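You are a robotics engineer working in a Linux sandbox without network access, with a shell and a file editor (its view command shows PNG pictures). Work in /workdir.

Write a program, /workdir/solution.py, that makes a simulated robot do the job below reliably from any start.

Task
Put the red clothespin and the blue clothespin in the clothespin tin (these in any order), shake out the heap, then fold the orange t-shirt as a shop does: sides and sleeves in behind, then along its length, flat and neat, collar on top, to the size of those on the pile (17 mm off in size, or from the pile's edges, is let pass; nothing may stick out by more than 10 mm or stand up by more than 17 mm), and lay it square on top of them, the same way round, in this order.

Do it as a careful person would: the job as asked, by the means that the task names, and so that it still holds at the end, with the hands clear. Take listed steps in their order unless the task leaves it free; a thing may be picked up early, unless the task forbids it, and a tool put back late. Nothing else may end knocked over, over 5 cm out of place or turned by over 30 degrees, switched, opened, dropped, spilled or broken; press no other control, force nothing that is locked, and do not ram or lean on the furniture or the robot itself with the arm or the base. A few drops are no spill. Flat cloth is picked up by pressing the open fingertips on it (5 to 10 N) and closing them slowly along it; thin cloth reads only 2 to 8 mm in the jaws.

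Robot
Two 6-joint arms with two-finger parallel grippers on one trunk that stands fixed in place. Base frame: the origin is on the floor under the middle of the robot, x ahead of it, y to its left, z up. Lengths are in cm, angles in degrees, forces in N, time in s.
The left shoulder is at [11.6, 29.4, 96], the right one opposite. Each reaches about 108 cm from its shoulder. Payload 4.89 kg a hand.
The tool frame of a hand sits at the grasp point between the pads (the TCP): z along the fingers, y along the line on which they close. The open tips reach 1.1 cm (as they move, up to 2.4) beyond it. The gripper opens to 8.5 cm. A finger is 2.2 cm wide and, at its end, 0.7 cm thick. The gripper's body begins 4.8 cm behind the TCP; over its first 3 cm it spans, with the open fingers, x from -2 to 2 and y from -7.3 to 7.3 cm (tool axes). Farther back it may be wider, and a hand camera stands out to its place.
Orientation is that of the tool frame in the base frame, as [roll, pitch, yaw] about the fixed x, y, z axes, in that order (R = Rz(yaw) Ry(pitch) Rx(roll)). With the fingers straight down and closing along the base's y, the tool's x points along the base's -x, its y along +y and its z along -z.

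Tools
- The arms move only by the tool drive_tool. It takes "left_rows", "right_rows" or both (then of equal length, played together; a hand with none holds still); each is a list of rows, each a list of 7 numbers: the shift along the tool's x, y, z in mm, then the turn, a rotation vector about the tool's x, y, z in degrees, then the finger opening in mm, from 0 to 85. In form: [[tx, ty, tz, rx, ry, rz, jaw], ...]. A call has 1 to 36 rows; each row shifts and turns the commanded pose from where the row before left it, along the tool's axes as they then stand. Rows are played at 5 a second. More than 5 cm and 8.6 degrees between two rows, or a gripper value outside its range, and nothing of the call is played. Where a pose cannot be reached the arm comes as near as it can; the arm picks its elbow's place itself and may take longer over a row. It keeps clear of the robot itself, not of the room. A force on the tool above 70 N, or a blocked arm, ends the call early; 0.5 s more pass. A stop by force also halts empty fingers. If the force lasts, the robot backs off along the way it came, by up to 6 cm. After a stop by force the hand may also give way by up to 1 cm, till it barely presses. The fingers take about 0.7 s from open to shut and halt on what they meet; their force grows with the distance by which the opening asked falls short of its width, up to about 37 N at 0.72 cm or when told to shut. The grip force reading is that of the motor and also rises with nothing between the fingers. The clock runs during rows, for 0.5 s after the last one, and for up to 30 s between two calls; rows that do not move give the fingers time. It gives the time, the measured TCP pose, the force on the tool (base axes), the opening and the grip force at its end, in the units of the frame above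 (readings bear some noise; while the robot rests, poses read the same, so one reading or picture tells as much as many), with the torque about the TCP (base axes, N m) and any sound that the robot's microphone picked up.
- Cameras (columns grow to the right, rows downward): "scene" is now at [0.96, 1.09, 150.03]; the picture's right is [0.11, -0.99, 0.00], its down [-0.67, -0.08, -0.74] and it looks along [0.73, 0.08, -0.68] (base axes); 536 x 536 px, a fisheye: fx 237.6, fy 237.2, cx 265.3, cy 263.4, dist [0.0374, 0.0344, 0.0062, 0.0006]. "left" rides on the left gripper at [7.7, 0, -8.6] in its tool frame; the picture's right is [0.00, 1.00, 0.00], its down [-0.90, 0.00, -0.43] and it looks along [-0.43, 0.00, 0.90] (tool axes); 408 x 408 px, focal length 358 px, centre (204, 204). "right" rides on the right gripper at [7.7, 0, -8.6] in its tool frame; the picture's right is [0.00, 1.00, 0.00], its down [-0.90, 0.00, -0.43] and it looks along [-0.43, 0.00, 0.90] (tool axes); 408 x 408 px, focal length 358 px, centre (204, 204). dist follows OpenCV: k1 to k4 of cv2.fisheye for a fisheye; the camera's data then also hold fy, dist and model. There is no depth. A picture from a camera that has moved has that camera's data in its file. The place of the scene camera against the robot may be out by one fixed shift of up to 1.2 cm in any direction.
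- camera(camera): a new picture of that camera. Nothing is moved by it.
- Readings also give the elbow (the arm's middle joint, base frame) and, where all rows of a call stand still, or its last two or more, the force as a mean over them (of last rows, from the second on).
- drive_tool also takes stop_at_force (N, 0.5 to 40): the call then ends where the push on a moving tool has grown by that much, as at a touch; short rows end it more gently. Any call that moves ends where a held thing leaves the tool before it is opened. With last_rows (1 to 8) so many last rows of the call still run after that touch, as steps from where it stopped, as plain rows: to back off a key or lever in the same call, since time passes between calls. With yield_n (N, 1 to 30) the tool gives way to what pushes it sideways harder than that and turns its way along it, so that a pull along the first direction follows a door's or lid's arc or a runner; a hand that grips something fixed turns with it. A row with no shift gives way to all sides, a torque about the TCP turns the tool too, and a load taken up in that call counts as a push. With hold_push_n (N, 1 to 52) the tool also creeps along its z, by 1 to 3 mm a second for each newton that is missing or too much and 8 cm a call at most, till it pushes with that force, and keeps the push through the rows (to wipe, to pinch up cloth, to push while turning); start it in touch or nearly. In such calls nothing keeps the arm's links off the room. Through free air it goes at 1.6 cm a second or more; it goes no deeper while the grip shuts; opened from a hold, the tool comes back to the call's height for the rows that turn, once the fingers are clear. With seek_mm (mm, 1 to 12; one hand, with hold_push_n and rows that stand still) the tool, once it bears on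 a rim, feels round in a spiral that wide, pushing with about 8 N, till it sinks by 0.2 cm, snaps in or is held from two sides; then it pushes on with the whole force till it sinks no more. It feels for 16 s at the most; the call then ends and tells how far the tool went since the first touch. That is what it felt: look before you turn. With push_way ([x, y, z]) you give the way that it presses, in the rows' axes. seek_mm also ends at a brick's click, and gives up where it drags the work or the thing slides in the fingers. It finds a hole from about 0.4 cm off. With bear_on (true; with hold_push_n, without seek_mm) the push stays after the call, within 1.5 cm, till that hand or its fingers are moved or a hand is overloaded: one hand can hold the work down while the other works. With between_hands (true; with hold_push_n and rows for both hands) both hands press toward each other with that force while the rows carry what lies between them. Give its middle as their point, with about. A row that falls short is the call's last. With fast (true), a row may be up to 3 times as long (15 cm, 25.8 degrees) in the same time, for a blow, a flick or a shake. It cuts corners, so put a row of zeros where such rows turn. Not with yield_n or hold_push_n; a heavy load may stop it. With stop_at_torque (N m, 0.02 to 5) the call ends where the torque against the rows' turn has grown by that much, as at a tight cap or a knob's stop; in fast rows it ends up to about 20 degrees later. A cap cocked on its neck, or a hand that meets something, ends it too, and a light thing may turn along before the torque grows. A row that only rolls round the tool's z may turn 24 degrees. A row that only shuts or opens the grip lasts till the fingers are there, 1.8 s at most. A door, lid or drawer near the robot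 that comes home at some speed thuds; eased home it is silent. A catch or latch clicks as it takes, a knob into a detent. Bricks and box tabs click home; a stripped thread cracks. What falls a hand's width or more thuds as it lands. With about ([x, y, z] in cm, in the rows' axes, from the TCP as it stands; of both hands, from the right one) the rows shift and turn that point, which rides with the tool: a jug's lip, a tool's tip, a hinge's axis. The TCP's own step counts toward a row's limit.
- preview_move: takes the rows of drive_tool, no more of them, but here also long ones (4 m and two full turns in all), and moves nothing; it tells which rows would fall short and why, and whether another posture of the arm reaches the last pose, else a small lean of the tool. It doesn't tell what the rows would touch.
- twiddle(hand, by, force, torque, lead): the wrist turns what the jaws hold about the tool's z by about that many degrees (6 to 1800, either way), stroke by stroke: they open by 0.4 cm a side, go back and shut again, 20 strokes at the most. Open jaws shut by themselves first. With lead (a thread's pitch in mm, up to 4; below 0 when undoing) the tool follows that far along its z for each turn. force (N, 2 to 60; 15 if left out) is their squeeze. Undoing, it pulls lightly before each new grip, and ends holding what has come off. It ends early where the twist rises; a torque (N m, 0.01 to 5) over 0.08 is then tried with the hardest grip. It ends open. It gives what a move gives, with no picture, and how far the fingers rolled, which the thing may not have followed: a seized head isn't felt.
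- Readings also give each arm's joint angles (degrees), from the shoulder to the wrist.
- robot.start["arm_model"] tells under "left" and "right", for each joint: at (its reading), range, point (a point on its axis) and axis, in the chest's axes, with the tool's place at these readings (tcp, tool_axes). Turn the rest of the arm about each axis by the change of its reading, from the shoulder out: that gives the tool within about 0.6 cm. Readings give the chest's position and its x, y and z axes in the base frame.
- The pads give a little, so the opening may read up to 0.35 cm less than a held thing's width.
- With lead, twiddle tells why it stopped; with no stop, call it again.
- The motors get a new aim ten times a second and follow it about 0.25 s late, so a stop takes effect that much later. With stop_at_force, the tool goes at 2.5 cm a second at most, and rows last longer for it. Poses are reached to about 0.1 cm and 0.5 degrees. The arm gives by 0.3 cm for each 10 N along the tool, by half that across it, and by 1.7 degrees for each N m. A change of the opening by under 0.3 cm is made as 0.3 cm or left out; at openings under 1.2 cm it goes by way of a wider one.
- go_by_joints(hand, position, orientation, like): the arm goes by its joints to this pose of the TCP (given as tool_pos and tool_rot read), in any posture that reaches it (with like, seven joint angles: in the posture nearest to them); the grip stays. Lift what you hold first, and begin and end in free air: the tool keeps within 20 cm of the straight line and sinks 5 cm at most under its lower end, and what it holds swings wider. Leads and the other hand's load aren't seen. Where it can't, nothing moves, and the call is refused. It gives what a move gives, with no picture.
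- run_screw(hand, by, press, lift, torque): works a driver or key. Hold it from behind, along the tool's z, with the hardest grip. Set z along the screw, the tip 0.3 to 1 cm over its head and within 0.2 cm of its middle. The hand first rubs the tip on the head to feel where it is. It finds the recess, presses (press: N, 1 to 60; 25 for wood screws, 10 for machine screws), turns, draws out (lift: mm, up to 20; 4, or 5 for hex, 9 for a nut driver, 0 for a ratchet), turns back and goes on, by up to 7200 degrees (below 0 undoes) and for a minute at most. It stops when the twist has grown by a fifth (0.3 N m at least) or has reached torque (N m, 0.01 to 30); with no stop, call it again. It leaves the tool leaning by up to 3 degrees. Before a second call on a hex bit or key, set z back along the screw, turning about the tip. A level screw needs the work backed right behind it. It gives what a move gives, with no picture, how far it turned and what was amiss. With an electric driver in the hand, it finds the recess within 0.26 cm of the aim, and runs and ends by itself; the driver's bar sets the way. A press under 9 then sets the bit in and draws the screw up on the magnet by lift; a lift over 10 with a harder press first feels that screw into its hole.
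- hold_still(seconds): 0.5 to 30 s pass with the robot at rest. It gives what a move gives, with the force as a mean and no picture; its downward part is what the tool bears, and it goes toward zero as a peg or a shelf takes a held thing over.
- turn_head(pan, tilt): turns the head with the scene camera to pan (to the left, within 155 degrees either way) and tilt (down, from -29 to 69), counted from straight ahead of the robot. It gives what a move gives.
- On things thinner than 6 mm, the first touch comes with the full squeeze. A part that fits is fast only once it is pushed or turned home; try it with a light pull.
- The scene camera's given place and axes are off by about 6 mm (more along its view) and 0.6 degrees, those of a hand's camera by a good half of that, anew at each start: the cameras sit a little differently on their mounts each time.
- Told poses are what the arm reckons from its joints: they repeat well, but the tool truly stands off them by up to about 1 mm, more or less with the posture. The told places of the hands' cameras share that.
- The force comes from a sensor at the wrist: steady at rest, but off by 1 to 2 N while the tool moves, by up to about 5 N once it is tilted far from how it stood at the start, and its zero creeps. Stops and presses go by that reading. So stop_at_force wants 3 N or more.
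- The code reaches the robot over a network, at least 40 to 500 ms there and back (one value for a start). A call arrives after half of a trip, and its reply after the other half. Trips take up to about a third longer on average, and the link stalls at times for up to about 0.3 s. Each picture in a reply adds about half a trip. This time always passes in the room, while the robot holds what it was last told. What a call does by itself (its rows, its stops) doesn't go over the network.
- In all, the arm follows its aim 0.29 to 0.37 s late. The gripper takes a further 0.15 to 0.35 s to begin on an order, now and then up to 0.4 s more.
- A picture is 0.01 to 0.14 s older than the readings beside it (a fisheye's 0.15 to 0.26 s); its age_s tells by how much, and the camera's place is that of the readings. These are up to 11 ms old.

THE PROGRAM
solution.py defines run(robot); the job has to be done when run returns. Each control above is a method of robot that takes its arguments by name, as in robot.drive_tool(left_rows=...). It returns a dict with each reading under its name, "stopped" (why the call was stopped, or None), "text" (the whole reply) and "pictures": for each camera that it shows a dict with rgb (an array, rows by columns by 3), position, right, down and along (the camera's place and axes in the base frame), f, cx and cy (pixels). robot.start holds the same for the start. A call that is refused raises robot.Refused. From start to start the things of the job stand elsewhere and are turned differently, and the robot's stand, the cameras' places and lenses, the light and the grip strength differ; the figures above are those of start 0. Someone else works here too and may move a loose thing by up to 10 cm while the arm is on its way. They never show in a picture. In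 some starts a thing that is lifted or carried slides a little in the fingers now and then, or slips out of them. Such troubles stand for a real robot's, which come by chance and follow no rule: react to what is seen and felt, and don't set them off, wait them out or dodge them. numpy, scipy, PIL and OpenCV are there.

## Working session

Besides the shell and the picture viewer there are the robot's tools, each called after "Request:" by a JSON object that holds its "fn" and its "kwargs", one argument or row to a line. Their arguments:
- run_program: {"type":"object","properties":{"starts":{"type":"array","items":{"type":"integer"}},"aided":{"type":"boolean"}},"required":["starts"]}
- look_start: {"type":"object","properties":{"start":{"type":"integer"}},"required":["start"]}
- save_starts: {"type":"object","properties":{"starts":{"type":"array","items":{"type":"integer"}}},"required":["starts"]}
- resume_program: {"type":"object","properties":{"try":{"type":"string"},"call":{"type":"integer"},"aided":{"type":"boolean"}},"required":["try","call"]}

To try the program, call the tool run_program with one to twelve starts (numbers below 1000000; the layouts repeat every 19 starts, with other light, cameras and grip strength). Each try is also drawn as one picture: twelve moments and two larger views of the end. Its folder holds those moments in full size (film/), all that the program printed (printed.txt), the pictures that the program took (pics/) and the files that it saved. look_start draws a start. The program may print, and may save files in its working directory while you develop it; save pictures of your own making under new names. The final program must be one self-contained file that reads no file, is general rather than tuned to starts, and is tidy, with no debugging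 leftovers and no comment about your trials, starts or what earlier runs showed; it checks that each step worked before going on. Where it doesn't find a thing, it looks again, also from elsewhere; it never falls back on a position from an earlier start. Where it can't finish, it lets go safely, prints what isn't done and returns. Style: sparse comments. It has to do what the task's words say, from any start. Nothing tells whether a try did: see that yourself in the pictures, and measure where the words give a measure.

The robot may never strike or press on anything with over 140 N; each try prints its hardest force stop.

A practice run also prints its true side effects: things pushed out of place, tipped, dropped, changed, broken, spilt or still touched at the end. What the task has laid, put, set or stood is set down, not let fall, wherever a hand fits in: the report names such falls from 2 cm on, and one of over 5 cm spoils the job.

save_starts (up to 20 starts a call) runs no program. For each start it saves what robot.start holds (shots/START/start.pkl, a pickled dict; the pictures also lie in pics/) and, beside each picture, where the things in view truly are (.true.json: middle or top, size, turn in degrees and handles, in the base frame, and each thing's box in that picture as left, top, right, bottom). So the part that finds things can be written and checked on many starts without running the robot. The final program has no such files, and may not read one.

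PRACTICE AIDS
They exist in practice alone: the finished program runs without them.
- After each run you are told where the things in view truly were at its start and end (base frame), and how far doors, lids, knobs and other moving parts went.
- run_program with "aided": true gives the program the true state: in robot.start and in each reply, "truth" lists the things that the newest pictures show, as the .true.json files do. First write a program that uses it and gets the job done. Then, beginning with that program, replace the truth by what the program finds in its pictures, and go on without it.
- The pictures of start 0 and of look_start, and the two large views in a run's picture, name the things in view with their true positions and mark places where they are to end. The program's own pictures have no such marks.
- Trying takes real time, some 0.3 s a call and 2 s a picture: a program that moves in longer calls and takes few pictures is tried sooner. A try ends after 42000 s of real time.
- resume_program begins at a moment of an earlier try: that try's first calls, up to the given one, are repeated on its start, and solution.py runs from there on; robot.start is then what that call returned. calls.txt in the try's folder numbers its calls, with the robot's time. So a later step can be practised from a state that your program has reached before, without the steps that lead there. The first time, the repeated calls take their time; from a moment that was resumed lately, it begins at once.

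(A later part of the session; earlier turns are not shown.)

```bash
cd /workdir/runs; for k in 23 27; do echo "=== $k"; awk '/^PACKET/{f=1} f' 010_start$k/log.txt | cut -c1-330 | head -60; done
```

```text
=== 23
PACKET [82.3 12.1 90.1] [ 9.7 -9.8]
[418.4|6056]   drive11  left [56.07, 43.99, 104.01] [-179.9, -0.2, 90.2] F [0.4, -0.4, -0.6] w 8.48 0.0
[418.4|6056]   drive11  right [80.12, -39.47, 103.42] [-179.7, -6.0, 180.0] F [0.3, -0.5, 0.1] w 8.53 0.2
  shot 56 right ([[86.2, 29.7, 77.1], [78.7, 34.2, 74.2], [84.5, 20.7, 76.2], [79.5, 21.6, 75.7]], [83.2, 30.4, 74.2], 0.27, 79.4)
PILE [ 84.45 -39.52] 2.4 22.0 18.2 {'name': 'folded blue t-shirt', 'centre': [84.6, -39.6, 77.9], 'size': [18.9, 22.9, 2.1], 'yaw': -89.0, 'tilt': 0, 'foot_top_z': [76.9, 79.0]}
[422.2|6063]   drive12  left [55.92, 43.97, 104.0] [180.0, 0.3, 90.2] F [-0.1, -0.1, -0.8] w 8.48 0.1
[422.2|6063]   drive12  right [85.64, -54.09, 83.94] [180.0, 0.2, -87.3] F [1.0, -0.3, 0.2] w 6.05 0.0
[427.4|6072]   drive21 {'stop_at_force': 6} right [85.65, -54.32, 73.7] [180.0, 0.1, -87.5] F [0.5, -0.8, -0.3] w 6.05 0.1
[429.6|6075]   drive2  right [85.54, -52.68, 73.59] [180.0, 0.1, -87.5] F [0.8, -1.0, 0.0] w 6.05 0.1
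[433.7|6089]   drive16  right [83.59, -30.14, 73.63] [-180.0, -0.2, -87.6] F [0.9, -4.6, 0.3] w 6.05 0.1
[435.4|6093]   drive4  right [83.71, -32.07, 86.0] [-180.0, 0.0, -87.6] F [0.4, -0.5, -0.5] w 6.05 0.1
[438.8|6099]   drive12  left [56.08, 44.01, 103.97] [-179.9, -0.2, 90.2] F [-0.1, -0.2, -1.1] w 8.48 0.1
[438.8|6099]   drive12  right [78.07, -16.97, 103.21] [-179.6, -6.0, 179.9] F [0.3, -0.6, -0.3] w 8.53 0.0
  shot 57 right ([[86.2, 29.7, 77.1], [78.7, 34.2, 74.2], [84.5, 20.7, 76.2], [79.5, 21.6, 75.7]], [83.2, 30.4, 74.2], 0.27, 79.4)
PILE [ 82.   -17.32] 4.9 22.0 18.1 {'name': 'folded blue t-shirt', 'centre': [82.2, -17.3, 77.9], 'size': [18.9, 22.9, 2.1], 'yaw': -86.0, 'tilt': 0, 'foot_top_z': [76.9, 79.0]}
TAKE 0 34 -6 52 6.130191054759804
[444.8|6112]   drive14  left [88.83, 13.02, 82.22] [-157.9, -5.6, -2.2] F [-0.7, -1.4, -0.7] w 3.63 0.1
[444.8|6112]   drive14  right [76.59, 13.09, 82.22] [152.1, 36.3, 162.7] F [1.4, 0.1, -0.6] w 3.57 0.2
[446.5|6129]   drive4  left [88.92, 13.05, 74.94] [-157.9, -5.9, -2.2] F [-0.7, -1.0, 0.0] w 3.63 0.5
[446.5|6129]   drive4  right [76.79, 12.97, 75.52] [151.7, 36.9, 162.1] F [1.3, 0.5, 0.6] w 3.57 0.1
  shot 58 left ([[86.1, 29.6, 77.1], [78.7, 34.1, 74.2], [84.4, 20.7, 76.2], [79.5, 21.6, 75.7]], [83.2, 30.4, 74.2], 0.27, 79.4)
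  shot 59 right ([[86.1, 29.6, 77.1], [78.7, 34.1, 74.2], [84.4, 20.7, 76.2], [79.5, 21.6, 75.7]], [83.2, 30.4, 74.2], 0.27, 79.4)
[450.3|6239]   drive8  left [88.95, 14.14, 74.82] [-157.7, -6.3, -2.3] F [0.4, -2.3, 9.4] w 0.67 21.2
[450.3|6239]   drive8  right [76.81, 14.09, 75.34] [151.3, 36.8, 161.8] F [2.5, -2.1, 6.4] w 0.8 16.7
  shot 60 left ([[86.6, 29.8, 77.1], [78.4, 33.9, 74.2], [84.4, 20.5, 76.2], [79.5, 21.5, 75.7]], [83.3, 30.2, 74.2], 0.25, 79.4)
  shot 61 right ([[86.6, 29.8, 77.1], [78.4, 33.9, 74.2], [84.4, 20.5, 76.2], [79.5, 21.5, 75.7]], [83.3, 30.2, 74.2], 0.25, 79.4)
LAY {'left': [([88.9, 15.1, 78.0], [7.0, 22.0], -181), ([88.1, 23.8, 92.4], [-9.0, 0.0], -169), ([91.2, 13.1, 100.3], [9.0, -30.0], -139), ([92.6, 1.6, 99.7], [35.0, -25.0], -105), ([93.1, -9.8, 99.3], [52.0, -5.0], -77), ([93.1, -9.8, 97.3], [52.0, -5.0], -77), ([86.8, -10.3, 93.9], [53.0, -5.0], -77), ([78.4, -11.0, 87.9], [56
[453.2|6327]   drive25  left [88.32, 21.98, 88.04] [-172.8, 3.8, 7.9] F [-0.5, 1.9, -1.2] w 0.63 19.7
[453.2|6327]   drive25  right [76.13, 21.36, 88.59] [168.0, 50.5, 169.6] F [2.0, 2.2, 0.1] w 0.67 13.3
  stopped: stopped in row 7 (left hand): the arm was blocked (arm near the other arm); the commanded pose is now the measured one
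  text: ['stops so far: 1']
[455.1|6371]   drive14  left [80.03, 16.36, 98.47] [-177.4, 0.2, 32.5] F [-3.2, 0.1, -1.5] w 0.63 19.1
[455.1|6371]   drive14  right [67.48, 15.5, 99.75] [177.5, 14.6, 174.9] F [4.3, 0.3, -0.7] w 0.67 12.9
  text: ['left hand out of reach, approached as far as the arm can: row 5 (row 5: the arm would meet the other arm; short by 1.0 cm and 2.0 degrees)', 'stops so far: 1']
[457.1|6401]   drive2  left [80.22, 16.37, 98.47] [-177.4, 0.3, 32.5] F [-0.3, -0.3, -0.8] w 2.56 0.1
[457.1|6401]   drive2  right [67.46, 15.48, 99.78] [177.5, 14.4, 174.9] F [0.9, 0.1, -0.2] w 2.56 0.1
  text: ['stops so far: 1']
[459.0|6416]   drive12  left [80.16, 16.36, 98.5] [-177.4, 0.4, 32.5] F [-0.3, -0.3, -1.0] w 8.53 0.0
[459.0|6416]   drive12  right [67.47, 15.49, 99.77] [177.5, 14.4, 174.9] F [1.2, 0.5, 0.0] w 8.48 0.1
  text: ['left hand out of reach, approached as far as the arm can: row 1 (row 1: the arm would meet the other arm; short by 2.0 cm and 5.0 degrees)', 'right hand out of reach, approached as far as the arm can: row 1 (row 1: the arm would meet the other arm; short by 4.2 cm and 8.0 degrees)', 'stops so far: 1']
Not done: folding the t-shirt onto the pile (out of reach)
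[460.3|6419]   drive14  left [79.64, 16.97, 98.65] [-177.4, 0.3, 32.5] F [-0.7, -0.4, -1.2] w 8.53 0.0
[460.3|6419]   drive14  right [66.63, 11.24, 100.06] [177.6, 13.4, 174.9] F [0.8, 0.1, 0.3] w 8.48 0.0
  text: ['left hand out of reach, approached as far as the arm can: row 1 (row 1: the arm would meet the other arm; short by 1.9 cm and 0.0 degrees)', 'stops so far: 1']
=== 27
PACKET [83.1 12.2 90. ] [ 9.7 -9.4]
[486.3|6530]   drive12  left [56.02, 43.93, 103.94] [-179.9, 0.2, 90.0] F [1.1, 0.9, -0.1] w 8.52 0.0
[486.3|6530]   drive12  right [81.19, -37.36, 103.67] [179.7, -11.8, -180.0] F [-0.4, -0.1, 0.2] w 8.52 0.1
  shot 67 right ([[86.7, 34.4, 74.2], [79.1, 33.6, 74.2], [89.0, 22.5, 75.4], [80.0, 23.3, 75.4]], [83.0, 30.5, 74.3], 0.28, 77.8)
PILE [ 83.01 -37.34] -16.3 21.8 18.1 {'name': 'folded blue t-shirt', 'centre': [83.1, -37.5, 77.9], 'size': [18.9, 22.9, 2.1], 'yaw': -107.0, 'tilt': 0, 'foot_top_z': [76.9, 79.0]}
[489.8|6537]   drive10  left [56.08, 44.09, 104.03] [179.7, 0.0, 90.0] F [1.0, 0.5, -0.3] w 8.52 0.2
[489.8|6537]   drive10  right [82.49, -52.63, 84.01] [179.8, -0.2, -106.1] F [-0.5, 0.4, 0.6] w 6.0 0.0
[495.1|6548]   drive21 {'stop_at_force': 6} right [82.48, -52.46, 73.76] [179.9, -0.2, -106.1] F [-0.3, 0.0, 0.7] w 6.0 0.1
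[496.4|6552]   drive2  right [83.0, -51.1, 73.72] [179.9, -0.4, -106.3] F [-1.2, -2.9, -0.1] w 6.0 0.1
[500.3|6570]   drive14  right [82.49, -30.54, 73.68] [-180.0, 0.2, -106.2] F [-1.2, -3.8, 1.0] w 6.0 0.1
[502.1|6575]   drive4  right [82.54, -32.5, 85.99] [-179.9, 0.4, -106.2] F [-0.1, 0.3, 0.1] w 6.0 0.1
[505.2|6580]   drive9  left [55.94, 44.07, 104.03] [-179.8, 0.1, 90.0] F [1.1, 1.0, -0.7] w 8.52 0.1
[505.2|6580]   drive9  right [78.13, -16.97, 103.34] [-179.7, -6.0, 179.9] F [-0.3, -0.1, -0.1] w 8.52 0.2
  shot 68 right ([[86.7, 34.4, 74.2], [79.1, 33.6, 74.2], [89.0, 22.5, 75.4], [80.0, 23.3, 75.4]], [83.0, 30.5, 74.3], 0.28, 77.8)
PILE [ 82.24 -16.91] -14.0 21.8 18.1 {'name': 'folded blue t-shirt', 'centre': [82.3, -17.1, 77.9], 'size': [18.9, 22.9, 2.1], 'yaw': -105.0, 'tilt': 0, 'foot_top_z': [76.9, 79.0]}
TAKE 0 34 -6 52 5.982868828793732
[511.5|6595]   drive14  left [89.27, 13.12, 81.88] [-157.6, -5.4, -2.4] F [0.5, 0.8, -0.2] w 3.6 0.1
[511.5|6595]   drive14  right [77.2, 13.03, 82.05] [152.5, 36.1, 162.7] F [1.1, 2.0, 1.9] w 3.65 0.1
[513.3|6613]   drive4  left [89.3, 13.2, 74.97] [-158.1, -5.7, -2.3] F [0.5, 0.7, -0.1] w 3.6 0.9
[513.3|6613]   drive4  right [77.46, 13.12, 75.51] [151.7, 36.8, 162.3] F [1.2, 2.2, 2.5] w 3.67 0.0
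  shot 69 left ([[86.7, 34.4, 74.2], [79.1, 33.6, 74.2], [88.9, 22.6, 75.4], [80.0, 23.3, 75.4]], [82.9, 30.5, 74.3], 0.28, 77.1)
  shot 70 right ([[86.7, 34.4, 74.2], [79.1, 33.6, 74.2], [88.9, 22.6, 75.4], [80.0, 23.3, 75.4]], [82.9, 30.5, 74.3], 0.28, 77.1)
[517.2|6712]   drive8  left [89.29, 14.17, 74.94] [-158.1, -6.2, -2.3] F [-0.2, -1.9, 10.7] w 0.72 22.9
[517.2|6712]   drive8  right [77.47, 14.25, 75.34] [151.4, 37.1, 162.1] F [2.0, -0.5, 8.8] w 0.77 12.0
  shot 71 left ([[87.4, 34.3, 74.2], [79.3, 33.6, 74.4], [89.1, 22.4, 75.5], [80.2, 23.5, 75.4]], [83.2, 30.5, 74.2], 0.26, 77.1)
  shot 72 right ([[87.4, 34.3, 74.2], [79.3, 33.6, 74.4], [89.1, 22.4, 75.5], [80.2, 23.5, 75.4]], [83.2, 30.5, 74.2], 0.26, 77.1)
LAY {'left': [([89.3, 15.2, 78.1], [7.0, 22.0], -181), ([87.8, 23.8, 92.5], [-9.0, -0.0], -169), ([91.4, 11.2, 100.3], [5.0, -31.0], -146), ([93.7, -1.7, 99.8], [29.0, -33.0], -119), ([95.0, -13.5, 99.3], [48.0, -21.0], -96), ([95.0, -13.5, 97.3], [48.0, -21.0], -96), ([88.9, -12.0, 93.9], [49.0, -22.0], -96), ([80.7, -10.0, 88.
[520.5|6805]   drive21  left [87.9, 23.33, 91.29] [-177.1, 8.0, 10.6] F [0.1, 0.6, -1.0] w 0.65 21.3
[520.5|6805]   drive21  right [76.1, 23.2, 92.71] [176.6, 55.5, 174.9] F [2.7, 2.1, 1.2] w 0.72 10.3
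  text: ['left hand out of reach, approached as far as the arm can: row 6 (row 6: the arm would meet the other arm; short by 1.1 cm and 2.0 degrees)']
[522.5|6850]   drive14  left [81.67, 18.48, 97.32] [-177.5, 3.2, 28.5] F [0.6, 1.6, -1.3] w 0.6 20.5
[522.5|6850]   drive14  right [70.03, 18.37, 98.57] [178.7, 27.1, 176.4] F [1.9, 1.1, 0.6] w 0.67 10.2
  stopped: stopped in row 6 (left hand): the arm was blocked (arm near the other arm); the commanded pose is now the measured one
  text: ['left hand out of reach, approached as far as the arm can: row 6 (row 6: the arm would meet the other arm; short by 2.0 cm and 4.0 degrees)', 'right hand out of reach, approached as far as the arm can: row 6 (row 6: the arm would meet the other arm; short by 1.8 cm and 6.0 degrees)', 'stops so far: 1']
[524.4|6887]   drive2  left [81.73, 18.51, 97.44] [-177.5, 3.1, 28.2] F [1.0, 1.0, -0.9] w 2.59 0.1
[524.4|6887]   drive2  right [70.07, 18.52, 98.68] [178.6, 27.7, 176.4] F [0.6, 1.3, 1.4] w 2.59 0.0
  text: ['stops so far: 1']
[533.0|6918]   drive36  left [69.95, 10.67, 120.03] [179.7, 0.1, 89.8] F [0.4, 1.3, -0.6] w 8.47 0.1
[533.0|6918]   drive36  right [70.04, -30.65, 120.08] [-179.9, -0.2, -90.1] F [0.0, 0.2, 0.2] w 8.52 0.1
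  text: ['stops so far: 1']
  shot 73 left ([[82.2, 21.2, 74.2], [66.5, 21.6, 74.2], [80.3, 19.7, 74.1], [73.4, 17.2, 74.6]], [77.0, 16.2, 74.2], 0.22, 80.8)
  shot 74 right ([[82.2, 21.2, 74.2], [66.5, 21.6, 74.2], [80.3, 19.7, 74.1], [73.4, 17.2, 74.6]], [77.0, 16.2, 74.2], 0.22, 80.8)
SIGHT 75 215 True 
[537.4|6926]   drive11  left [55.79, 43.98, 104.06] [180.0, 0.0, 90.3] F [0.5, 0.8, -0.7] w 8.47 0.1
[537.4|6926]   drive11  right [77.71, -16.89, 103.27] [179.9, -6.2, -179.9] F [0.0, 0.0, 0.3] w 8.52 0.1
  text: ['stops so far: 1']
  shot 75 right ([[82.2, 21.2, 74.2], [66.5, 21.6, 74.2], [80.3, 19.7, 74.1], [73.4, 17.2, 74.6]], [77.0, 16.2, 74.2], 0.22, 80.8)
PILE [ 82.24 -16.92] -13.9 21.9 18.1 {'name': 'folded blue t-shirt', 'centre': [82.3, -17.1, 77.9], 'size': [18.9, 22.9, 2.1], 'yaw': -105.0, 'tilt': 0, 'foot_top_z': [76.9, 79.0]}
[541.6|6935]   drive13  left [56.04, 44.0, 104.09] [-179.9, -0.2, 90.2] F [0.9, 0.8, -0.5] w 8.47 0.1
[541.6|6935]   drive13  right [82.49, -1.82, 84.0] [179.9, -0.1, 75.8] F [-0.2, 0.3, 0.7] w 6.05 0.0
  text: ['stops so far: 1']
[547.0|6945]   drive21 {'stop_at_force': 6} right [82.5, -1.87, 73.76] [179.9, 0.0, 76.0] F [0.0, 0.4, 0.9] w 6.05 0.0
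  text: ['stops so far: 1']
[548.4|6948]   drive2  right [82.03, -3.14, 73.73] [179.9, -0.2, 75.8] F [0.5, 4.3, 1.7] w 6.05 0.9
  text: ['stops so far: 1']
[552.2|6963]   drive14  right [83.42, -23.9, 73.68] [-180.0, -0.3, 74.1] F [-0.9, 4.9, 1.0] w 6.05 0.0
  text: ['stops so far: 1']
[554.0|6970]   drive4  right [83.33, -21.9, 85.96] [-179.9, 0.0, 74.0] F [-0.5, 0.1, -0.1] w 6.05 0.2
  text: ['stops so far: 1']
[557.8|6978]   drive13  left [56.07, 43.99, 104.0] [180.0, -0.2, 90.2] F [0.8, 1.1, -0.6] w 8.47 0.0
```

```bash
cd /workdir/runs; grep -H "^TAKE\|^PACKET" 010_start*/log.txt | cut -c1-200; grep -H "other arm\|meet\|robot itself" 0*_start*/log.txt | cut -c1-260 | head -40; cat /tmp/pt.py
```

```text
010_start19/log.txt:PACKET [83.3 10.9 93.8] [10.  -9.8]
010_start19/log.txt:TAKE 0 30 -6 52 6.2946512042501706
010_start20/log.txt:PACKET [83.4 12.  91. ] [ 9.3 -9.3]
010_start20/log.txt:TAKE 0 34 -6 52 5.73730934448105
010_start21/log.txt:PACKET [82.9 11.7 89.6] [ 9.1 -9.2]
010_start21/log.txt:TAKE 0 34 -6 52 5.5440819374472685
010_start22/log.txt:PACKET [83.7 11.4 94.4] [ 9.4 -9.4]
010_start22/log.txt:TAKE 0 30 -6 52 5.785383422115178
010_start23/log.txt:PACKET [82.3 12.1 90.1] [ 9.7 -9.8]
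010_start23/log.txt:TAKE 0 34 -6 52 6.130191054759804
010_start24/log.txt:PACKET [83.6 11.2 92.6] [ 9.  -9.1]
010_start24/log.txt:TAKE 0 34 -3 52 5.480499413659642
010_start25/log.txt:PACKET [83.7 12.2 94.7] [ 8.9 -8.9]
010_start25/log.txt:TAKE 0 34 -3 52 5.29954705548827
010_start26/log.txt:PACKET [83.5 11.8 93.9] [ 9.5 -9.5]
010_start26/log.txt:TAKE 0 30 -3 52 5.884848908000469
010_start27/log.txt:PACKET [83.1 12.2 90. ] [ 9.7 -9.4]
010_start27/log.txt:TAKE 0 34 -6 52 5.982868828793732
010_start28/log.txt:PACKET [83.5  9.3 94.6] [ 8.6 -8.8]
010_start28/log.txt:TAKE 0 34 -6 52 5.056132730434543
010_start29/log.txt:PACKET [83.3 10.3 93.5] [ 8.7 -8.8]
010_start29/log.txt:TAKE 0 34 -3 52 5.144221657213256
010_start30/log.txt:PACKET [82.9 12.6 93.5] [ 8.7 -8.7]
010_start30/log.txt:TAKE 0 34 -3 52 5.073592878805192
005_start0/log.txt:  text: ['left hand out of reach, approached as far as the arm can: row 11 (row 11: the arm would meet the other arm; short by 1.0 cm and 1.0 degrees)']
005_start0/log.txt:  stopped: stopped in row 4 (right hand): the force on the tool passed its limit at 100 N (the readings are from after the stop) (hand on the other arm); the commanded pose is now the measured one
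005_start0/log.txt:  text: ['left hand out of reach, approached as far as the arm can: row 3 (row 3: the arm would meet the other arm; short by 3.1 cm and 2.0 degrees)', 'stops so far: 1, the hardest at 100 N']
005_start1/log.txt:  text: ['left hand out of reach, approached as far as the arm can: row 10 (row 10: the arm would meet the other arm; short by 1.2 cm and 1.0 degrees)']
005_start1/log.txt:  text: ['left hand out of reach, approached as far as the arm can: row 1 (row 1: the arm would meet the other arm; short by 5.0 cm and 0.0 degrees)']
005_start1/log.txt:  text: ['left hand out of reach, approached as far as the arm can: row 3 (row 3: the arm would meet the other arm; short by 2.4 cm and 2.0 degrees)']
005_start1/log.txt:  text: ['left hand out of reach, approached as far as the arm can: row 1 (row 1: the arm would meet the other arm; short by 5.0 cm and 0.0 degrees)']
005_start10/log.txt:  text: ['left hand out of reach, approached as far as the arm can: row 11 (row 11: the arm would meet the other arm; short by 0.6 cm and 0.0 degrees)']
005_start10/log.txt:  text: ['left hand out of reach, approached as far as the arm can: row 3 (row 3: the arm would meet the other arm; short by 4.0 cm and 0.0 degrees)']
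005_start10/log.txt:  text: ['left hand out of reach, approached as far as the arm can: row 2 (row 2: the arm would meet the other arm; short by 3.3 cm and 2.0 degrees)']
005_start11/log.txt:  stopped: stopped in row 11 (right hand): the force on the tool passed its limit at 70 N (the readings are from after the stop) (hand on the other arm); the commanded pose is now the measured one
005_start11/log.txt:  text: ['left hand out of reach, approached as far as the arm can: row 10 (row 10: the arm would meet the other arm; short by 2.1 cm and 1.0 degrees)', 'stops so far: 1, the hardest at 70 N']
005_start11/log.txt:  stopped: stopped in row 11 (right hand): the force on the tool passed its limit at 74 N (the readings are from after the stop) (hand on the other arm); the commanded pose is now the measured one
005_start11/log.txt:  text: ['left hand out of reach, approached as far as the arm can: row 11 (row 11: the arm would meet the other arm; short by 3.5 cm and 2.0 degrees)', 'stops so far: 2, the hardest at 74 N']
005_start2/log.txt:  text: ['left hand out of reach, approached as far as the arm can: row 6 (row 6: the arm would meet the other arm; short by 2.7 cm and 2.0 degrees)']
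005_start2/log.txt:  text: ['left hand out of reach, approached as far as the arm can: row 3 (row 3: the arm would meet the other arm; short by 4.0 cm and 0.0 degrees)']
005_start2/log.txt:  stopped: stopped in row 12 (right hand): the force on the tool passed its limit at 83 N (the readings are from after the stop) (hand on the other arm); the commanded pose is now the measured one
005_start2/log.txt:  text: ['left hand out of reach, approached as far as the arm can: row 11 (row 11: the arm would meet the other arm; short by 2.5 cm and 2.0 degrees)', 'stops so far: 1, the hardest at 83 N']
005_start3/log.txt:  text: ['left hand out of reach, approached as far as the arm can: row 3 (row 3: the arm would meet the other arm; short by 3.8 cm and 2.0 degrees)']
005_start3/log.txt:  text: ['left hand out of reach, approached as far as the arm can: row 14 (row 14: the arm would meet the other arm; short by 2.6 cm and 1.0 degrees)']
005_start4/log.txt:  text: ['left hand out of reach, approached as far as the arm can: row 3 (row 3: the arm would meet the other arm; short by 4.0 cm and 2.0 degrees)']
005_start4/log.txt:  text: ['left hand out of reach, approached as far as the arm can: row 14 (row 14: the arm would meet the other arm; short by 2.5 cm and 1.0 degrees)']
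005_start5/log.txt:  text: ['left hand out of reach, approached as far as the arm can: row 5 (row 5: the arm would meet the other arm; short by 1.9 cm and 1.0 degrees)']
005_start5/log.txt:  text: ['left hand out of reach, approached as far as the arm can: row 1 (row 1: the arm would meet the other arm; short by 5.0 cm and 0.0 degrees)']
005_start5/log.txt:  text: ['left hand out of reach, approached as far as the arm can: row 12 (row 12: the arm would meet the other arm; short by 1.8 cm and 1.0 degrees)']
005_start5/log.txt:  text: ['left hand out of reach, approached as far as the arm can: row 1 (row 1: the arm would meet the other arm; short by 5.0 cm and 0.0 degrees)']
005_start6/log.txt:  text: ['left hand out of reach, approached as far as the arm can: row 11 (row 11: the arm would meet the other arm; short by 0.8 cm and 0.0 degrees)']
005_start6/log.txt:  text: ['left hand out of reach, approached as far as the arm can: row 3 (row 3: the arm would meet the other arm; short by 4.0 cm and 0.0 degrees)']
005_start6/log.txt:  stopped: stopped in row 4 (right hand): the arm was blocked (hand on the other arm); the commanded pose is now the measured one
005_start6/log.txt:  text: ['left hand out of reach, approached as far as the arm can: row 3 (row 3: the arm would meet the other arm; short by 4.1 cm and 3.0 degrees)', 'hardest press of base, trunk or arm so far: 213 N', 'stops so far: 1']
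005_start6/log.txt:  text: ['left hand out of reach, approached as far as the arm can: row 3 (row 3: the arm would meet the other arm; short by 3.8 cm and 0.0 degrees)', 'hardest press of base, trunk or arm so far: 213 N', 'stops so far: 1']
005_start7/log.txt:  text: ['left hand out of reach, approached as far as the arm can: row 11 (row 11: the arm would meet the other arm; short by 0.6 cm and 0.0 degrees)']
005_start7/log.txt:  text: ['left hand out of reach, approached as far as the arm can: row 2 (row 2: the arm would meet the other arm; short by 0.4 cm and 0.0 degrees)']
005_start8/log.txt:  text: ['left hand out of reach, approached as far as the arm can: row 4 (row 4: the arm would meet the other arm; short by 1.4 cm and 1.0 degrees)']
005_start8/log.txt:  text: ['left hand out of reach, approached as far as the arm can: row 14 (row 14: the arm would meet the other arm; short by 3.0 cm and 2.0 degrees)', 'stops so far: 1, the hardest at 75 N']
005_start9/log.txt:  text: ['left hand out of reach, approached as far as the arm can: row 10 (row 10: the arm would meet the other arm; short by 1.2 cm and 1.0 degrees)']
005_start9/log.txt:  text: ['left hand out of reach, approached as far as the arm can: row 1 (row 1: the arm would meet the other arm; short by 4.8 cm and 0.0 degrees)']
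005_start9/log.txt:  stopped: stopped in row 12 (left hand): the force on the tool passed its limit at 84 N (the readings are from after the stop) (hand on the other arm); the commanded pose is now the measured one
005_start9/log.txt:  text: ['left hand out of reach, approached as far as the arm can: row 11 (row 11: the arm would meet the other arm; short by 1.9 cm and 1.0 degrees)', 'stops so far: 1, the hardest at 84 N']
008_start2/log.txt:  text: ['right hand out of reach, approached as far as the arm can: row 21 (row 21: the arm would meet the other arm; short by 2.7 cm and 0.0 degrees)']
import sys,pickle,io,contextlib,time; sys.path.insert(0,'/workdir/dev')
from sol import *
from multiprocessing import Pool
class R: start=pickle.load(open('/workdir/shots/0/start.pkl','rb'))
h=Hands(R); pass
def one(c):
    o=io.StringIO(); t=time.time()
    with contextlib.redirect_stdout(o):
        try: plan_take(h,np.array([c[0],9,c[1]]),22,c[2],np.array([c[3],-17,c[4]]))
        except Trouble: print('FAIL')
    return c,o.getvalue().strip().replace('\n',';')[-70:],round(time.time()-t,1)
C=[(x,a,w,px,pa) for x in(82,84.5,87) for a in(78,83,88) for w in(17,) for px,pa in((82.5,-17),(81,18))]
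for r in Pool(2).map(one,C): print(*r)
```

```bash
cd /workdir/runs; ls 010_start23 | head -20; tail -25 010_start23/calls.txt | cut -c1-400; cat ../dev/src/40_unfold.py
```

```text
calls.txt
film
film.png
log.txt
pics
printed.txt
shot_000_left.pkl
shot_001_right.pkl
shot_002_left.pkl
shot_003_right.pkl
shot_004_left.pkl
shot_005_right.pkl
shot_006_left.pkl
shot_007_right.pkl
shot_008_left.pkl
shot_009_left.pkl
shot_010_left.pkl
shot_011_left.pkl
shot_012_left.pkl
shot_013_left.pkl
164 407.8 s drive_tool
165 413.3 s drive_tool
166 413.6 s camera
167 414.1 s camera
168 418.4 s drive_tool
169 418.7 s camera
170 422.2 s drive_tool
171 427.4 s drive_tool
172 429.6 s drive_tool
173 433.7 s drive_tool
174 435.4 s drive_tool
175 438.8 s drive_tool
176 439.1 s camera
177 444.8 s drive_tool
178 446.5 s drive_tool
179 446.8 s camera
180 447.2 s camera
181 450.3 s drive_tool
182 450.6 s camera
183 451.0 s camera
184 453.2 s drive_tool
185 455.1 s drive_tool
186 457.1 s drive_tool
187 459.0 s drive_tool
188 460.3 s drive_tool


FLAT = np.array([74.0, -10.5, 90.0])
DRAG = 12.5
TOP_EDGE = unit(SHOULDER - CUFF)
OPENING = 26.0


def on_side(point, side):
    return np.asarray(point) * [1, side]


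def inset(sight, xy, depth):
    """The place nearest to xy that lies so deep inside the cloth's edge."""
    inner = sight.grid.xy[np.abs(sight.depth - min(depth, sight.depth.max())) < 0.15]
    inner = inner[inner[:, 0] > TABLE[0] + 1.8]
    if not len(inner):
        raise Trouble("the t-shirt is not on the table")
    return inner[np.argmin(np.linalg.norm(inner - xy, axis=1))]


def into_cloth(sight, xy):
    return unit(sight.points[np.linalg.norm(sight.points - xy, axis=1) < 5].mean(0) - xy)


def tip_grip(sight, tip, depth=1.3):
    """A pinch across a tip of the cloth."""
    inward = into_cloth(sight, tip)
    return inset(sight, tip + 1.5 * depth * inward, depth), heading(inward) + 90


def side_grips(sight, pose, side):
    """Pinches on one side of the shirt: the left hand's at the sleeve's end, the right hand's at the hem."""
    edge = on_side(local(sight.edge, pose), side)
    grips = {}
    for hand, corner, along, outward in (("left", CUFF, TOP_EDGE, (0.1, 1)), ("right", HEM, np.array([1.0, 0]), (-0.8, 0.6))):
        found = edge[np.argmin(np.linalg.norm(edge - corner - 5 * np.array(outward), axis=1))]
        xy = inset(sight, placed(on_side(found + 2 * along, side), pose), 1.4)
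        grips[hand] = (xy, pose[2] + heading(on_side(along, side)) + 90)
    return grips


def take(hands, sight, poses):
    deeper = {h: 1.5 * into_cloth(sight, (tip - heel(rot))[:2]) for h, (tip, rot) in poses.items()}
    hands.pinch(poses, OPENING, deeper, lifts=(1.5, 4.5))


def lay_in_line(hands, hand):
    """Lets the shirt hang from one hand and lays it along the table's edge, lowest point first."""
    yaw = yaw_of(hands.pose(hand)[1])
    start, end, height = ((72, -8), (68, 47), 54) if hand == "left" else ((70, 28), (66, -12), 42)
    top = hands.leaning(hand, above(start, height), yaw)
    idle = OTHER[hand]
    if not hands.clear({hand: [top]}, margin=8):
        hands.move({idle: [(hands.tip(idle) + 4 * UP,), hands.rest(idle)]})
    hands.carry({hand: [top]})
    hands.shake({hand: top[0]})
    hands.carry({hand: [hands.leaning(hand, above(end, 2), yaw)]})
    hands.let_go([hand])


def take_crossed(hands, sight, wishes, twist):
    """Pinches the nearer point and carries it round the other one, until the other hand gets at that."""
    near, far = sorted(HANDS, key=lambda h: wishes[h][0][0])
    pivot = wishes[far][0]
    radius = min(np.linalg.norm(wishes[near][0] - pivot), 28)
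    first = hands.plan_pinch({near: wishes[near]})
    if first is None:
        raise Trouble("the t-shirt is out of reach")
    resting = hands.rest(far)
    for _, pose, _ in itertools.islice(hands.pinch_poses(far, *wishes[far]), 0, 40, 4):
        for angle in range(20, 91, 10):
            aside = hands.leaning(near, above(pivot + radius * way(180 - SIDE[near] * angle), 6), yaw_of(first[near][1]) + twist / 2)
            route = {far: [(), hands.lifted(far, *pose), pose], near: [aside]}
            if aside[0][0] > TABLE[0] - 4 and hands.clear(route, {far: resting, **first}, 4):
                take(hands, sight, first)
                hands.carry({near: [aside]})
                take(hands, sight, {far: pose})
                return {far: pose, **first}
    raise Trouble("the t-shirt is out of reach")


def take_two(hands, sight, grips):
    """Pinches with both hands; gives their yaws once the line between them runs across the robot."""
    twist = wrap(90 - heading(grips["left"][0] - grips["right"][0]))
    wishes = {h: (*grips[h], -60 * SIDE[h] - twist) for h in HANDS}
    poses = hands.plan_pinch(wishes) if abs(twist) < 105 else None
    if poses:
        take(hands, sight, poses)
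    else:
        print("CROSSED", round(twist))  #dbg
        poses = take_crossed(hands, sight, wishes, twist)
    return {h: yaw_of(poses[h][1]) + twist for h in HANDS}


def hang_from_two(hands, yaws, x, height, tilt=0.0):
    """Lifts the shirt by both hands, pulls it straight and shakes it; gives the distance of the hands."""
    line = hands.tip("left") - hands.tip("right")
    span, middle = np.linalg.norm(line), (hands.tip("left") + hands.tip("right"))[:2] / 2
    start = {h: yaw_of(hands.pose(h)[1]) for h in HANDS}

    def at(hand, share, apart):
        level, rise = way(share * tilt)
        arm = SIDE[hand] * apart / 2 * np.r_[level * way(heading(line) + share * wrap(90 - heading(line))), rise]
        return above(middle + share * ((x, 7) - middle), 5 + share * (height - 5)) + arm

    routes = {h: [hands.leaning(h, at(h, u, span), start[h] + u * (yaws[h] - start[h])) for u in (0.33, 0.67)] for h in HANDS}
    for h in HANDS:
        routes[h].append((at(h, 1, span), hands.leaning(h, at(h, 1, span) + [2, 0, 2], yaws[h])[1]))
    hands.carry(routes)
    span = hands.pull_taut()
    print("SPAN", span)  #dbg
    hands.shake({h: at(h, 1, span) for h in HANDS})
    return span


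def lay_inward(hands, yaws, span):
    stops = ((96, 7, 36), (63, 10, 1.5))
    hands.carry({h: [hands.leaning(h, above((x, y + SIDE[h] * span / 2), z), yaws[h]) for x, y, z in stops] for h in HANDS})
    hands.let_go(HANDS)


def spread(hands, sight, grips):
    """Shakes the shirt out between both hands and lays it toward the robot."""
    yaws = take_two(hands, sight, grips)
    lay_inward(hands, yaws, hang_from_two(hands, yaws, 96, 36))


def lay_sideways(hands, sight, grips, to_turn):
    """Shakes the shirt out by one side and draws it over the table's edge, collar to the left; tells what came of it.

    If it comes to lie face up, or was not held by its very corners, it is drawn on until its other side can be taken.
    """
    yaws = take_two(hands, sight, grips)
    tilt = V.get("tilt", 4)
    span = hang_from_two(hands, yaws, 68, 48, tilt)
    if span > 39:
        lay_inward(hands, yaws, span)
        return "spread"

    def at(x, height, slant, apart=span, hanging=False, aside=0.0):
        length, lead = apart * way(slant)
        right = above((x, FLAT[1] + 2 + aside + np.clip(33 - span, -4, 4) / 2), height)
        places = {"left": right + ((0, length, lead) if hanging else (lead, length, 0)), "right": right}
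        return {h: hands.leaning(h, places[h], yaws[h] - slant) for h in HANDS}

    x, slant, eased = FLAT[0] + 12.6, V.get("slant", 14), max(span - 1.5, min(span, 30))
    steps = [at(50, 42, tilt, hanging=True), at(50, 4, tilt, hanging=True), at(60, 3, tilt), at(x - 4, 3, tilt), at(x, 1, slant, eased)]
    hands.carry({h: [step[h] for step in steps] for h in HANDS}, step=4.8)
    sight = Sight([hands.look("scene")])
    to_turn = to_turn or span < 27.5 or face_up(sight, FLAT)
    print("LAID", face_up(sight, FLAT), sight.points[:, 0].min().round(1), to_turn)  #dbg
    if to_turn and sight.points[:, 0].min() < TABLE[0] + 2:
        hands.carry({h: [place] for h, place in at(x + DRAG, 1.5, slant + 3, eased, aside=-1.5).items()})
    if to_turn:
        hands.let_go(HANDS)
        return "turn"
    hands.brush_off(way(-20))
    return "side"


def matched(sight, pose, start, end, side):
    """The share of a stretch of the pattern's outline that the cloth's edge follows."""
    distance = sight.misfit(pose)[0]
    points = on_side(SEAM, side)
    between = np.linalg.norm(points - start, axis=1) + np.linalg.norm(points - end, axis=1) < np.linalg.norm(end - start) + 0.3
    return np.mean(distance[between] < 1.3)


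def face_up(sight, pose):
    """Whether the print shows on the chest."""
    return np.sum(np.linalg.norm(sight.ink - placed((26, 0), pose), axis=1) < 9) * sight.grid.cell ** 2 > 3


def open_sides(sight, fits):
    """Sides of the shirt that can be told by a flat sleeve or by the hem, as (pose, side), best first.

    The side by which it will come to lie face down counts more.
    """
    sides = []
    for score, pose in fits[:6]:
        beyond = sight.beyond(pose)
        hem = min(matched(sight, pose, on_side(HEM, -1), HEM, 1), max(matched(sight, pose, HEM, HEM + (12, 0), side) for side in (1, -1)))
        for side in (1, -1):
            cuff, top = matched(sight, pose, CUFF_LOW, CUFF, side), matched(sight, pose, CUFF, COLLAR_BASE, side)
            corner, pit, sleeve = sight.grid.read(sight.depth, placed(on_side([HEM, ARMPIT + (-4.5, 1.5), CUFF], side), pose))
            by_sleeve = min(cuff, top) > 0.35 and score + 20 * (cuff + top) > 64 and corner > -10 and pit < -0.6 and beyond < 60
            by_hem = hem > 0.78 and score > max(28, fits[0][0] - 4) and beyond < 110 and sleeve > -10
            by_body = score > max(48, fits[0][0] - 1) and sight.area > 0.72 * PATTERN_AREA
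            print("   side", round(score), pose.round(), side, "cuff %.2f top %.2f hem %.2f corner %.1f pit %.1f sleeve %.1f beyond %.0f" % (cuff, top, hem, corner, pit, sleeve, beyond), by_sleeve, by_hem, by_body) if cuff + top > 0.8 or hem > 0.7 or score == fits[0][0] else 0  #dbg
            if by_sleeve or by_hem or by_body:
                turns_down = (side > 0) == face_up(sight, pose) and min(corner, sleeve) > -4
                sides.append((score + 20 * (cuff + top + by_sleeve) + (corner + sleeve) / 2 + turns_down * (70 if by_body else 10), pose, side))
    return [(pose, side) for _, pose, side in sorted(sides, key=lambda entry: -entry[0])]


def lies_in_place(sight, pose):
    """Whether the shirt lies open and face down with its collar to the left; the near sleeve may hang."""
    off = placed((20, 0), pose) - placed((20, 0), FLAT)
    print("   place?", pose.round(1), off.round(1), round(sight.area / PATTERN_AREA, 2), sight.beyond(pose), face_up(sight, pose))  #dbg
    return (abs(wrap(pose[2] - FLAT[2] - 2)) < 14 and np.abs(off - (1, 0)).max() < 5.5 and not face_up(sight, pose)
            and sight.area > 0.72 * PATTERN_AREA and sight.beyond(pose) < 70)


def lies_flat(sight, pose, leeway):
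    outline = placed(SEAM, pose)
    misses = np.abs(sight.grid.read(sight.depth, outline))
    at_neck = misses[(SEAM[:, 0] > SHOULDER[0]) & (np.abs(SEAM[:, 1]) < 11)].max()
    body = misses[(outline[:, 0] > TABLE[0] + 1) & (SEAM[:, 0] < CUFF_LOW[0] - 2)]
    sleeve = sight.grid.read(sight.depth, placed((31, -19.5), pose))[0]
    print("   flat?", pose.round(1), "neck %.1f body %.2f %.2f sleeve %.1f" % (at_neck, body.mean(), body.max(), sleeve), leeway)  #dbg
    return sleeve > 0 and max(at_neck / 1.8, body.mean() / 0.9, body.max() / 3.5) < leeway


def hem_lack(sight, pose, side):
    """How far a corner of the hem falls short of its place, in the pose's axes."""
    along, across = on_side(local(sight.edge, pose), side).T
    due = min(HEM[1], pose[0] - TABLE[0]) if side > 0 else HEM[1]
    hem = np.median([0, *along[(np.abs(across - 9) < 2.5) & (along < 16)]])
    flank = np.median([due, *across[(np.abs(along - hem - 5) < 2.5) & (across > 6)]])
    return np.array([-max(hem, 0), side * np.clip(due - flank, 0, 3.5)])


def smooth_out(hands, sight, pose):
    """Holds the shoulder down and strokes the hem's corners out to their places, as long as that helps."""
    worth = {1: 10.0, -1: 10.0}
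    for _ in range(5):
        lacks = {side: hem_lack(sight, pose, side) for side in worth}
        sizes = {side: np.linalg.norm(lack) for side, lack in lacks.items() if V.get("lack", 1.2) < np.linalg.norm(lack) < worth[side]}
        print("   lacks", pose.round(1), {side: lack.round(1).tolist() for side, lack in lacks.items()})  #dbg
        if not sizes:
            break
        side = max(sizes, key=sizes.get)
        lack, worth[side] = lacks[side], 0.75 * sizes[side]
        spots = {"left": np.array([34, 6 * side]), "right": on_side((2.2, 10), side) - lack}
        grips = {h: (np.maximum(placed(spots[h], pose), (TABLE[0] + 4.5, TABLE[2])), pose[2] + 90, -90 * SIDE[h]) for h in HANDS}
        poses = hands.plan_pinch(grips)
        show(hands, sight, pose, grips.values(), "smooth")  #dbg
        if poses:
            pull = lack + V.get("overpull", 1.2) * unit(spots["right"] - spots["left"])
            hands.rub(poses, 55, {"left": np.zeros(2), "right": placed(pull, pose * [0, 0, 1])})
            sight = hands.survey()
            pose = sight.refined(pose)
    return sight, pose


def tips_of(sight):
    """The corners of the outline's hull."""
    return cv2.approxPolyDP(cv2.convexHull(sight.edge.astype(np.float32)), 1.5, True)[:, 0].astype(float)


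def farthest(some, others):
    """The two points that lie farthest apart, the left one first."""
    return sorted(max(itertools.product(some, others), key=lambda pair: np.linalg.norm(pair[0] - pair[1])), key=lambda xy: -xy[1])


def lay_down(hands):
    """Lays whatever the hands still hold on the middle of the table, and opens them."""
    holding = [h for h in HANDS if hands.holds(h)]
    if holding:
        middle = np.mean([hands.tip(h) for h in holding], 0)
        stops = [above((70, 14), 30), above((84, 14), 3)] if middle[2] > TABLE_Z + 4 or middle[0] < 75 else [above(middle, 2)]
        idle = [h for h in HANDS if h not in holding]
        if idle:
            hands.let_go(idle)
            hands.move({h: [(hands.tip(h) + 4 * UP,), hands.rest(h)] for h in idle})
        hands.move({h: [hands.leaning(h, hands.tip(h) - middle + stop, yaw_of(hands.pose(h)[1])) for stop in stops] for h in holding})
    if min(hands.jaw.values()) < 4:
        hands.let_go(HANDS)


def put_down(hands):
    """After a slip, lays the shirt in line if one hand still has it; gives the hands that held it."""
    holding = [h for h in HANDS if hands.holds(h)]
    if len(holding) == 1:
        hands.let_go([OTHER[holding[0]]])
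        with contextlib.suppress(Trouble):
            lay_in_line(hands, holding[0])
    lay_down(hands)
    return holding


def next_move(hands, sight, fits, moves, held):
    """What to do with the shirt next, and by which grips.

    Hung from any point, its lowest point is a corner. Hung from two corners, it shows a whole side.
    """
    def in_reach(grips):
        return all(hands.plan_pinch({h: grip}) for h, grip in grips.items())

    if sum(move in ("side", "turn") for move in moves[-6:]) < 6 and moves[-2:] != ["side", "failed"]:
        for side in open_sides(sight, fits):
            grips = side_grips(sight, *side)
            cuff, hem = (grips[h][0] for h in HANDS)
            again = moves[-1:] == ["turn"] and np.linalg.norm((cuff + hem) / 2 - np.mean(held, 0)) < 14
            if np.linalg.norm(cuff - hem) > 15 and not again and in_reach(grips):
                return "side", grips
    tips = tips_of(sight)
    fresh = [tip for tip in tips if all(np.linalg.norm(tip - xy) > 10 for xy in held)] or list(tips)
    ends = farthest(fresh, fresh)
    across = moves[-1:] != ["line"] and float(np.linalg.norm(ends[0] - ends[1])) > 29
    ends = ends if across else farthest(fresh, tips)
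    grips = {h: tip_grip(sight, end) for h, end in zip(HANDS, ends)}
    worn = moves[-2 - across:] == ["spread"] * (2 + across) or moves[-2:] == ["spread", "failed"]
    if len(moves) > 1 and not worn and (across or np.linalg.norm(ends[0] - ends[1]) > 34) and in_reach(grips):
        return "spread", grips
    fresh.sort(key=lambda tip: -min(np.linalg.norm(tip - xy) for xy in held or [sight.middle]))
    depth = 3.0 if sight.area < 0.23 * PATTERN_AREA else 1.3
    grips = next(filter(in_reach, ({h: tip_grip(sight, tip, depth)} for h in HANDS for tip in fresh)), None)
    if grips is None:
        raise Trouble("the t-shirt is out of reach")
    return "line", grips


def shake_out(hands):
    """Works the shirt open until it lies ready for folding; gives its sight and pose."""
    middle, held, moves = (80, 6), [], []
    for _ in range(V.get("rounds", 18)):
        sight = hands.survey(middle)
        if not sight.whole and moves[-1:] != ["turn"]:
            sight = hands.survey(sight.middle)
        fits = sight.fits() if sight.area > 0.4 * PATTERN_AREA else []
        if moves[-1:] in (["side"], ["turn"]):
            fits = sorted(((score + 8 * (abs(wrap(pose[2] - FLAT[2])) < 25), pose) for score, pose in fits), key=lambda fit: -fit[0])
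        if moves[-1:] == ["side"] and fits and lies_in_place(sight, fits[0][1]):
            sight, pose = smooth_out(hands, sight, fits[0][1])
            if lies_flat(sight, pose, min(0.75 + 0.25 * moves.count("side"), 2)):
                return sight, pose
            fits = sight.fits()
        if time.time() - T0 > V.get("wall", 1e9): break  #dbg
        move, grips = next_move(hands, sight, fits, moves, held)
        show(hands, sight, fits[0][1] if move == "side" else None, grips.values(), move)  #dbg
        moves.append(move)
        try:
            if move == "side":
                moves[-1] = lay_sideways(hands, sight, grips, moves[-3:] == ["side"] * 3)
            elif move == "spread":
                spread(hands, sight, grips)
            else:
                take(hands, sight, hands.plan_pinch(grips))
                lay_in_line(hands, *grips)
            held = [hands.tip(h)[:2] for h in grips]
        except Trouble as trouble:
            print("Taking hold anew:", trouble)
            laid = put_down(hands)
            moves.append("line" if len(laid) == 1 else "failed")
            held = [hands.tip(h)[:2] for h in laid] or [xy for xy, _ in grips.values()]
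        middle = (70, 22) if moves[-1] == "line" else (78, 10)
    raise Trouble("the t-shirt did not come to lie open")
```

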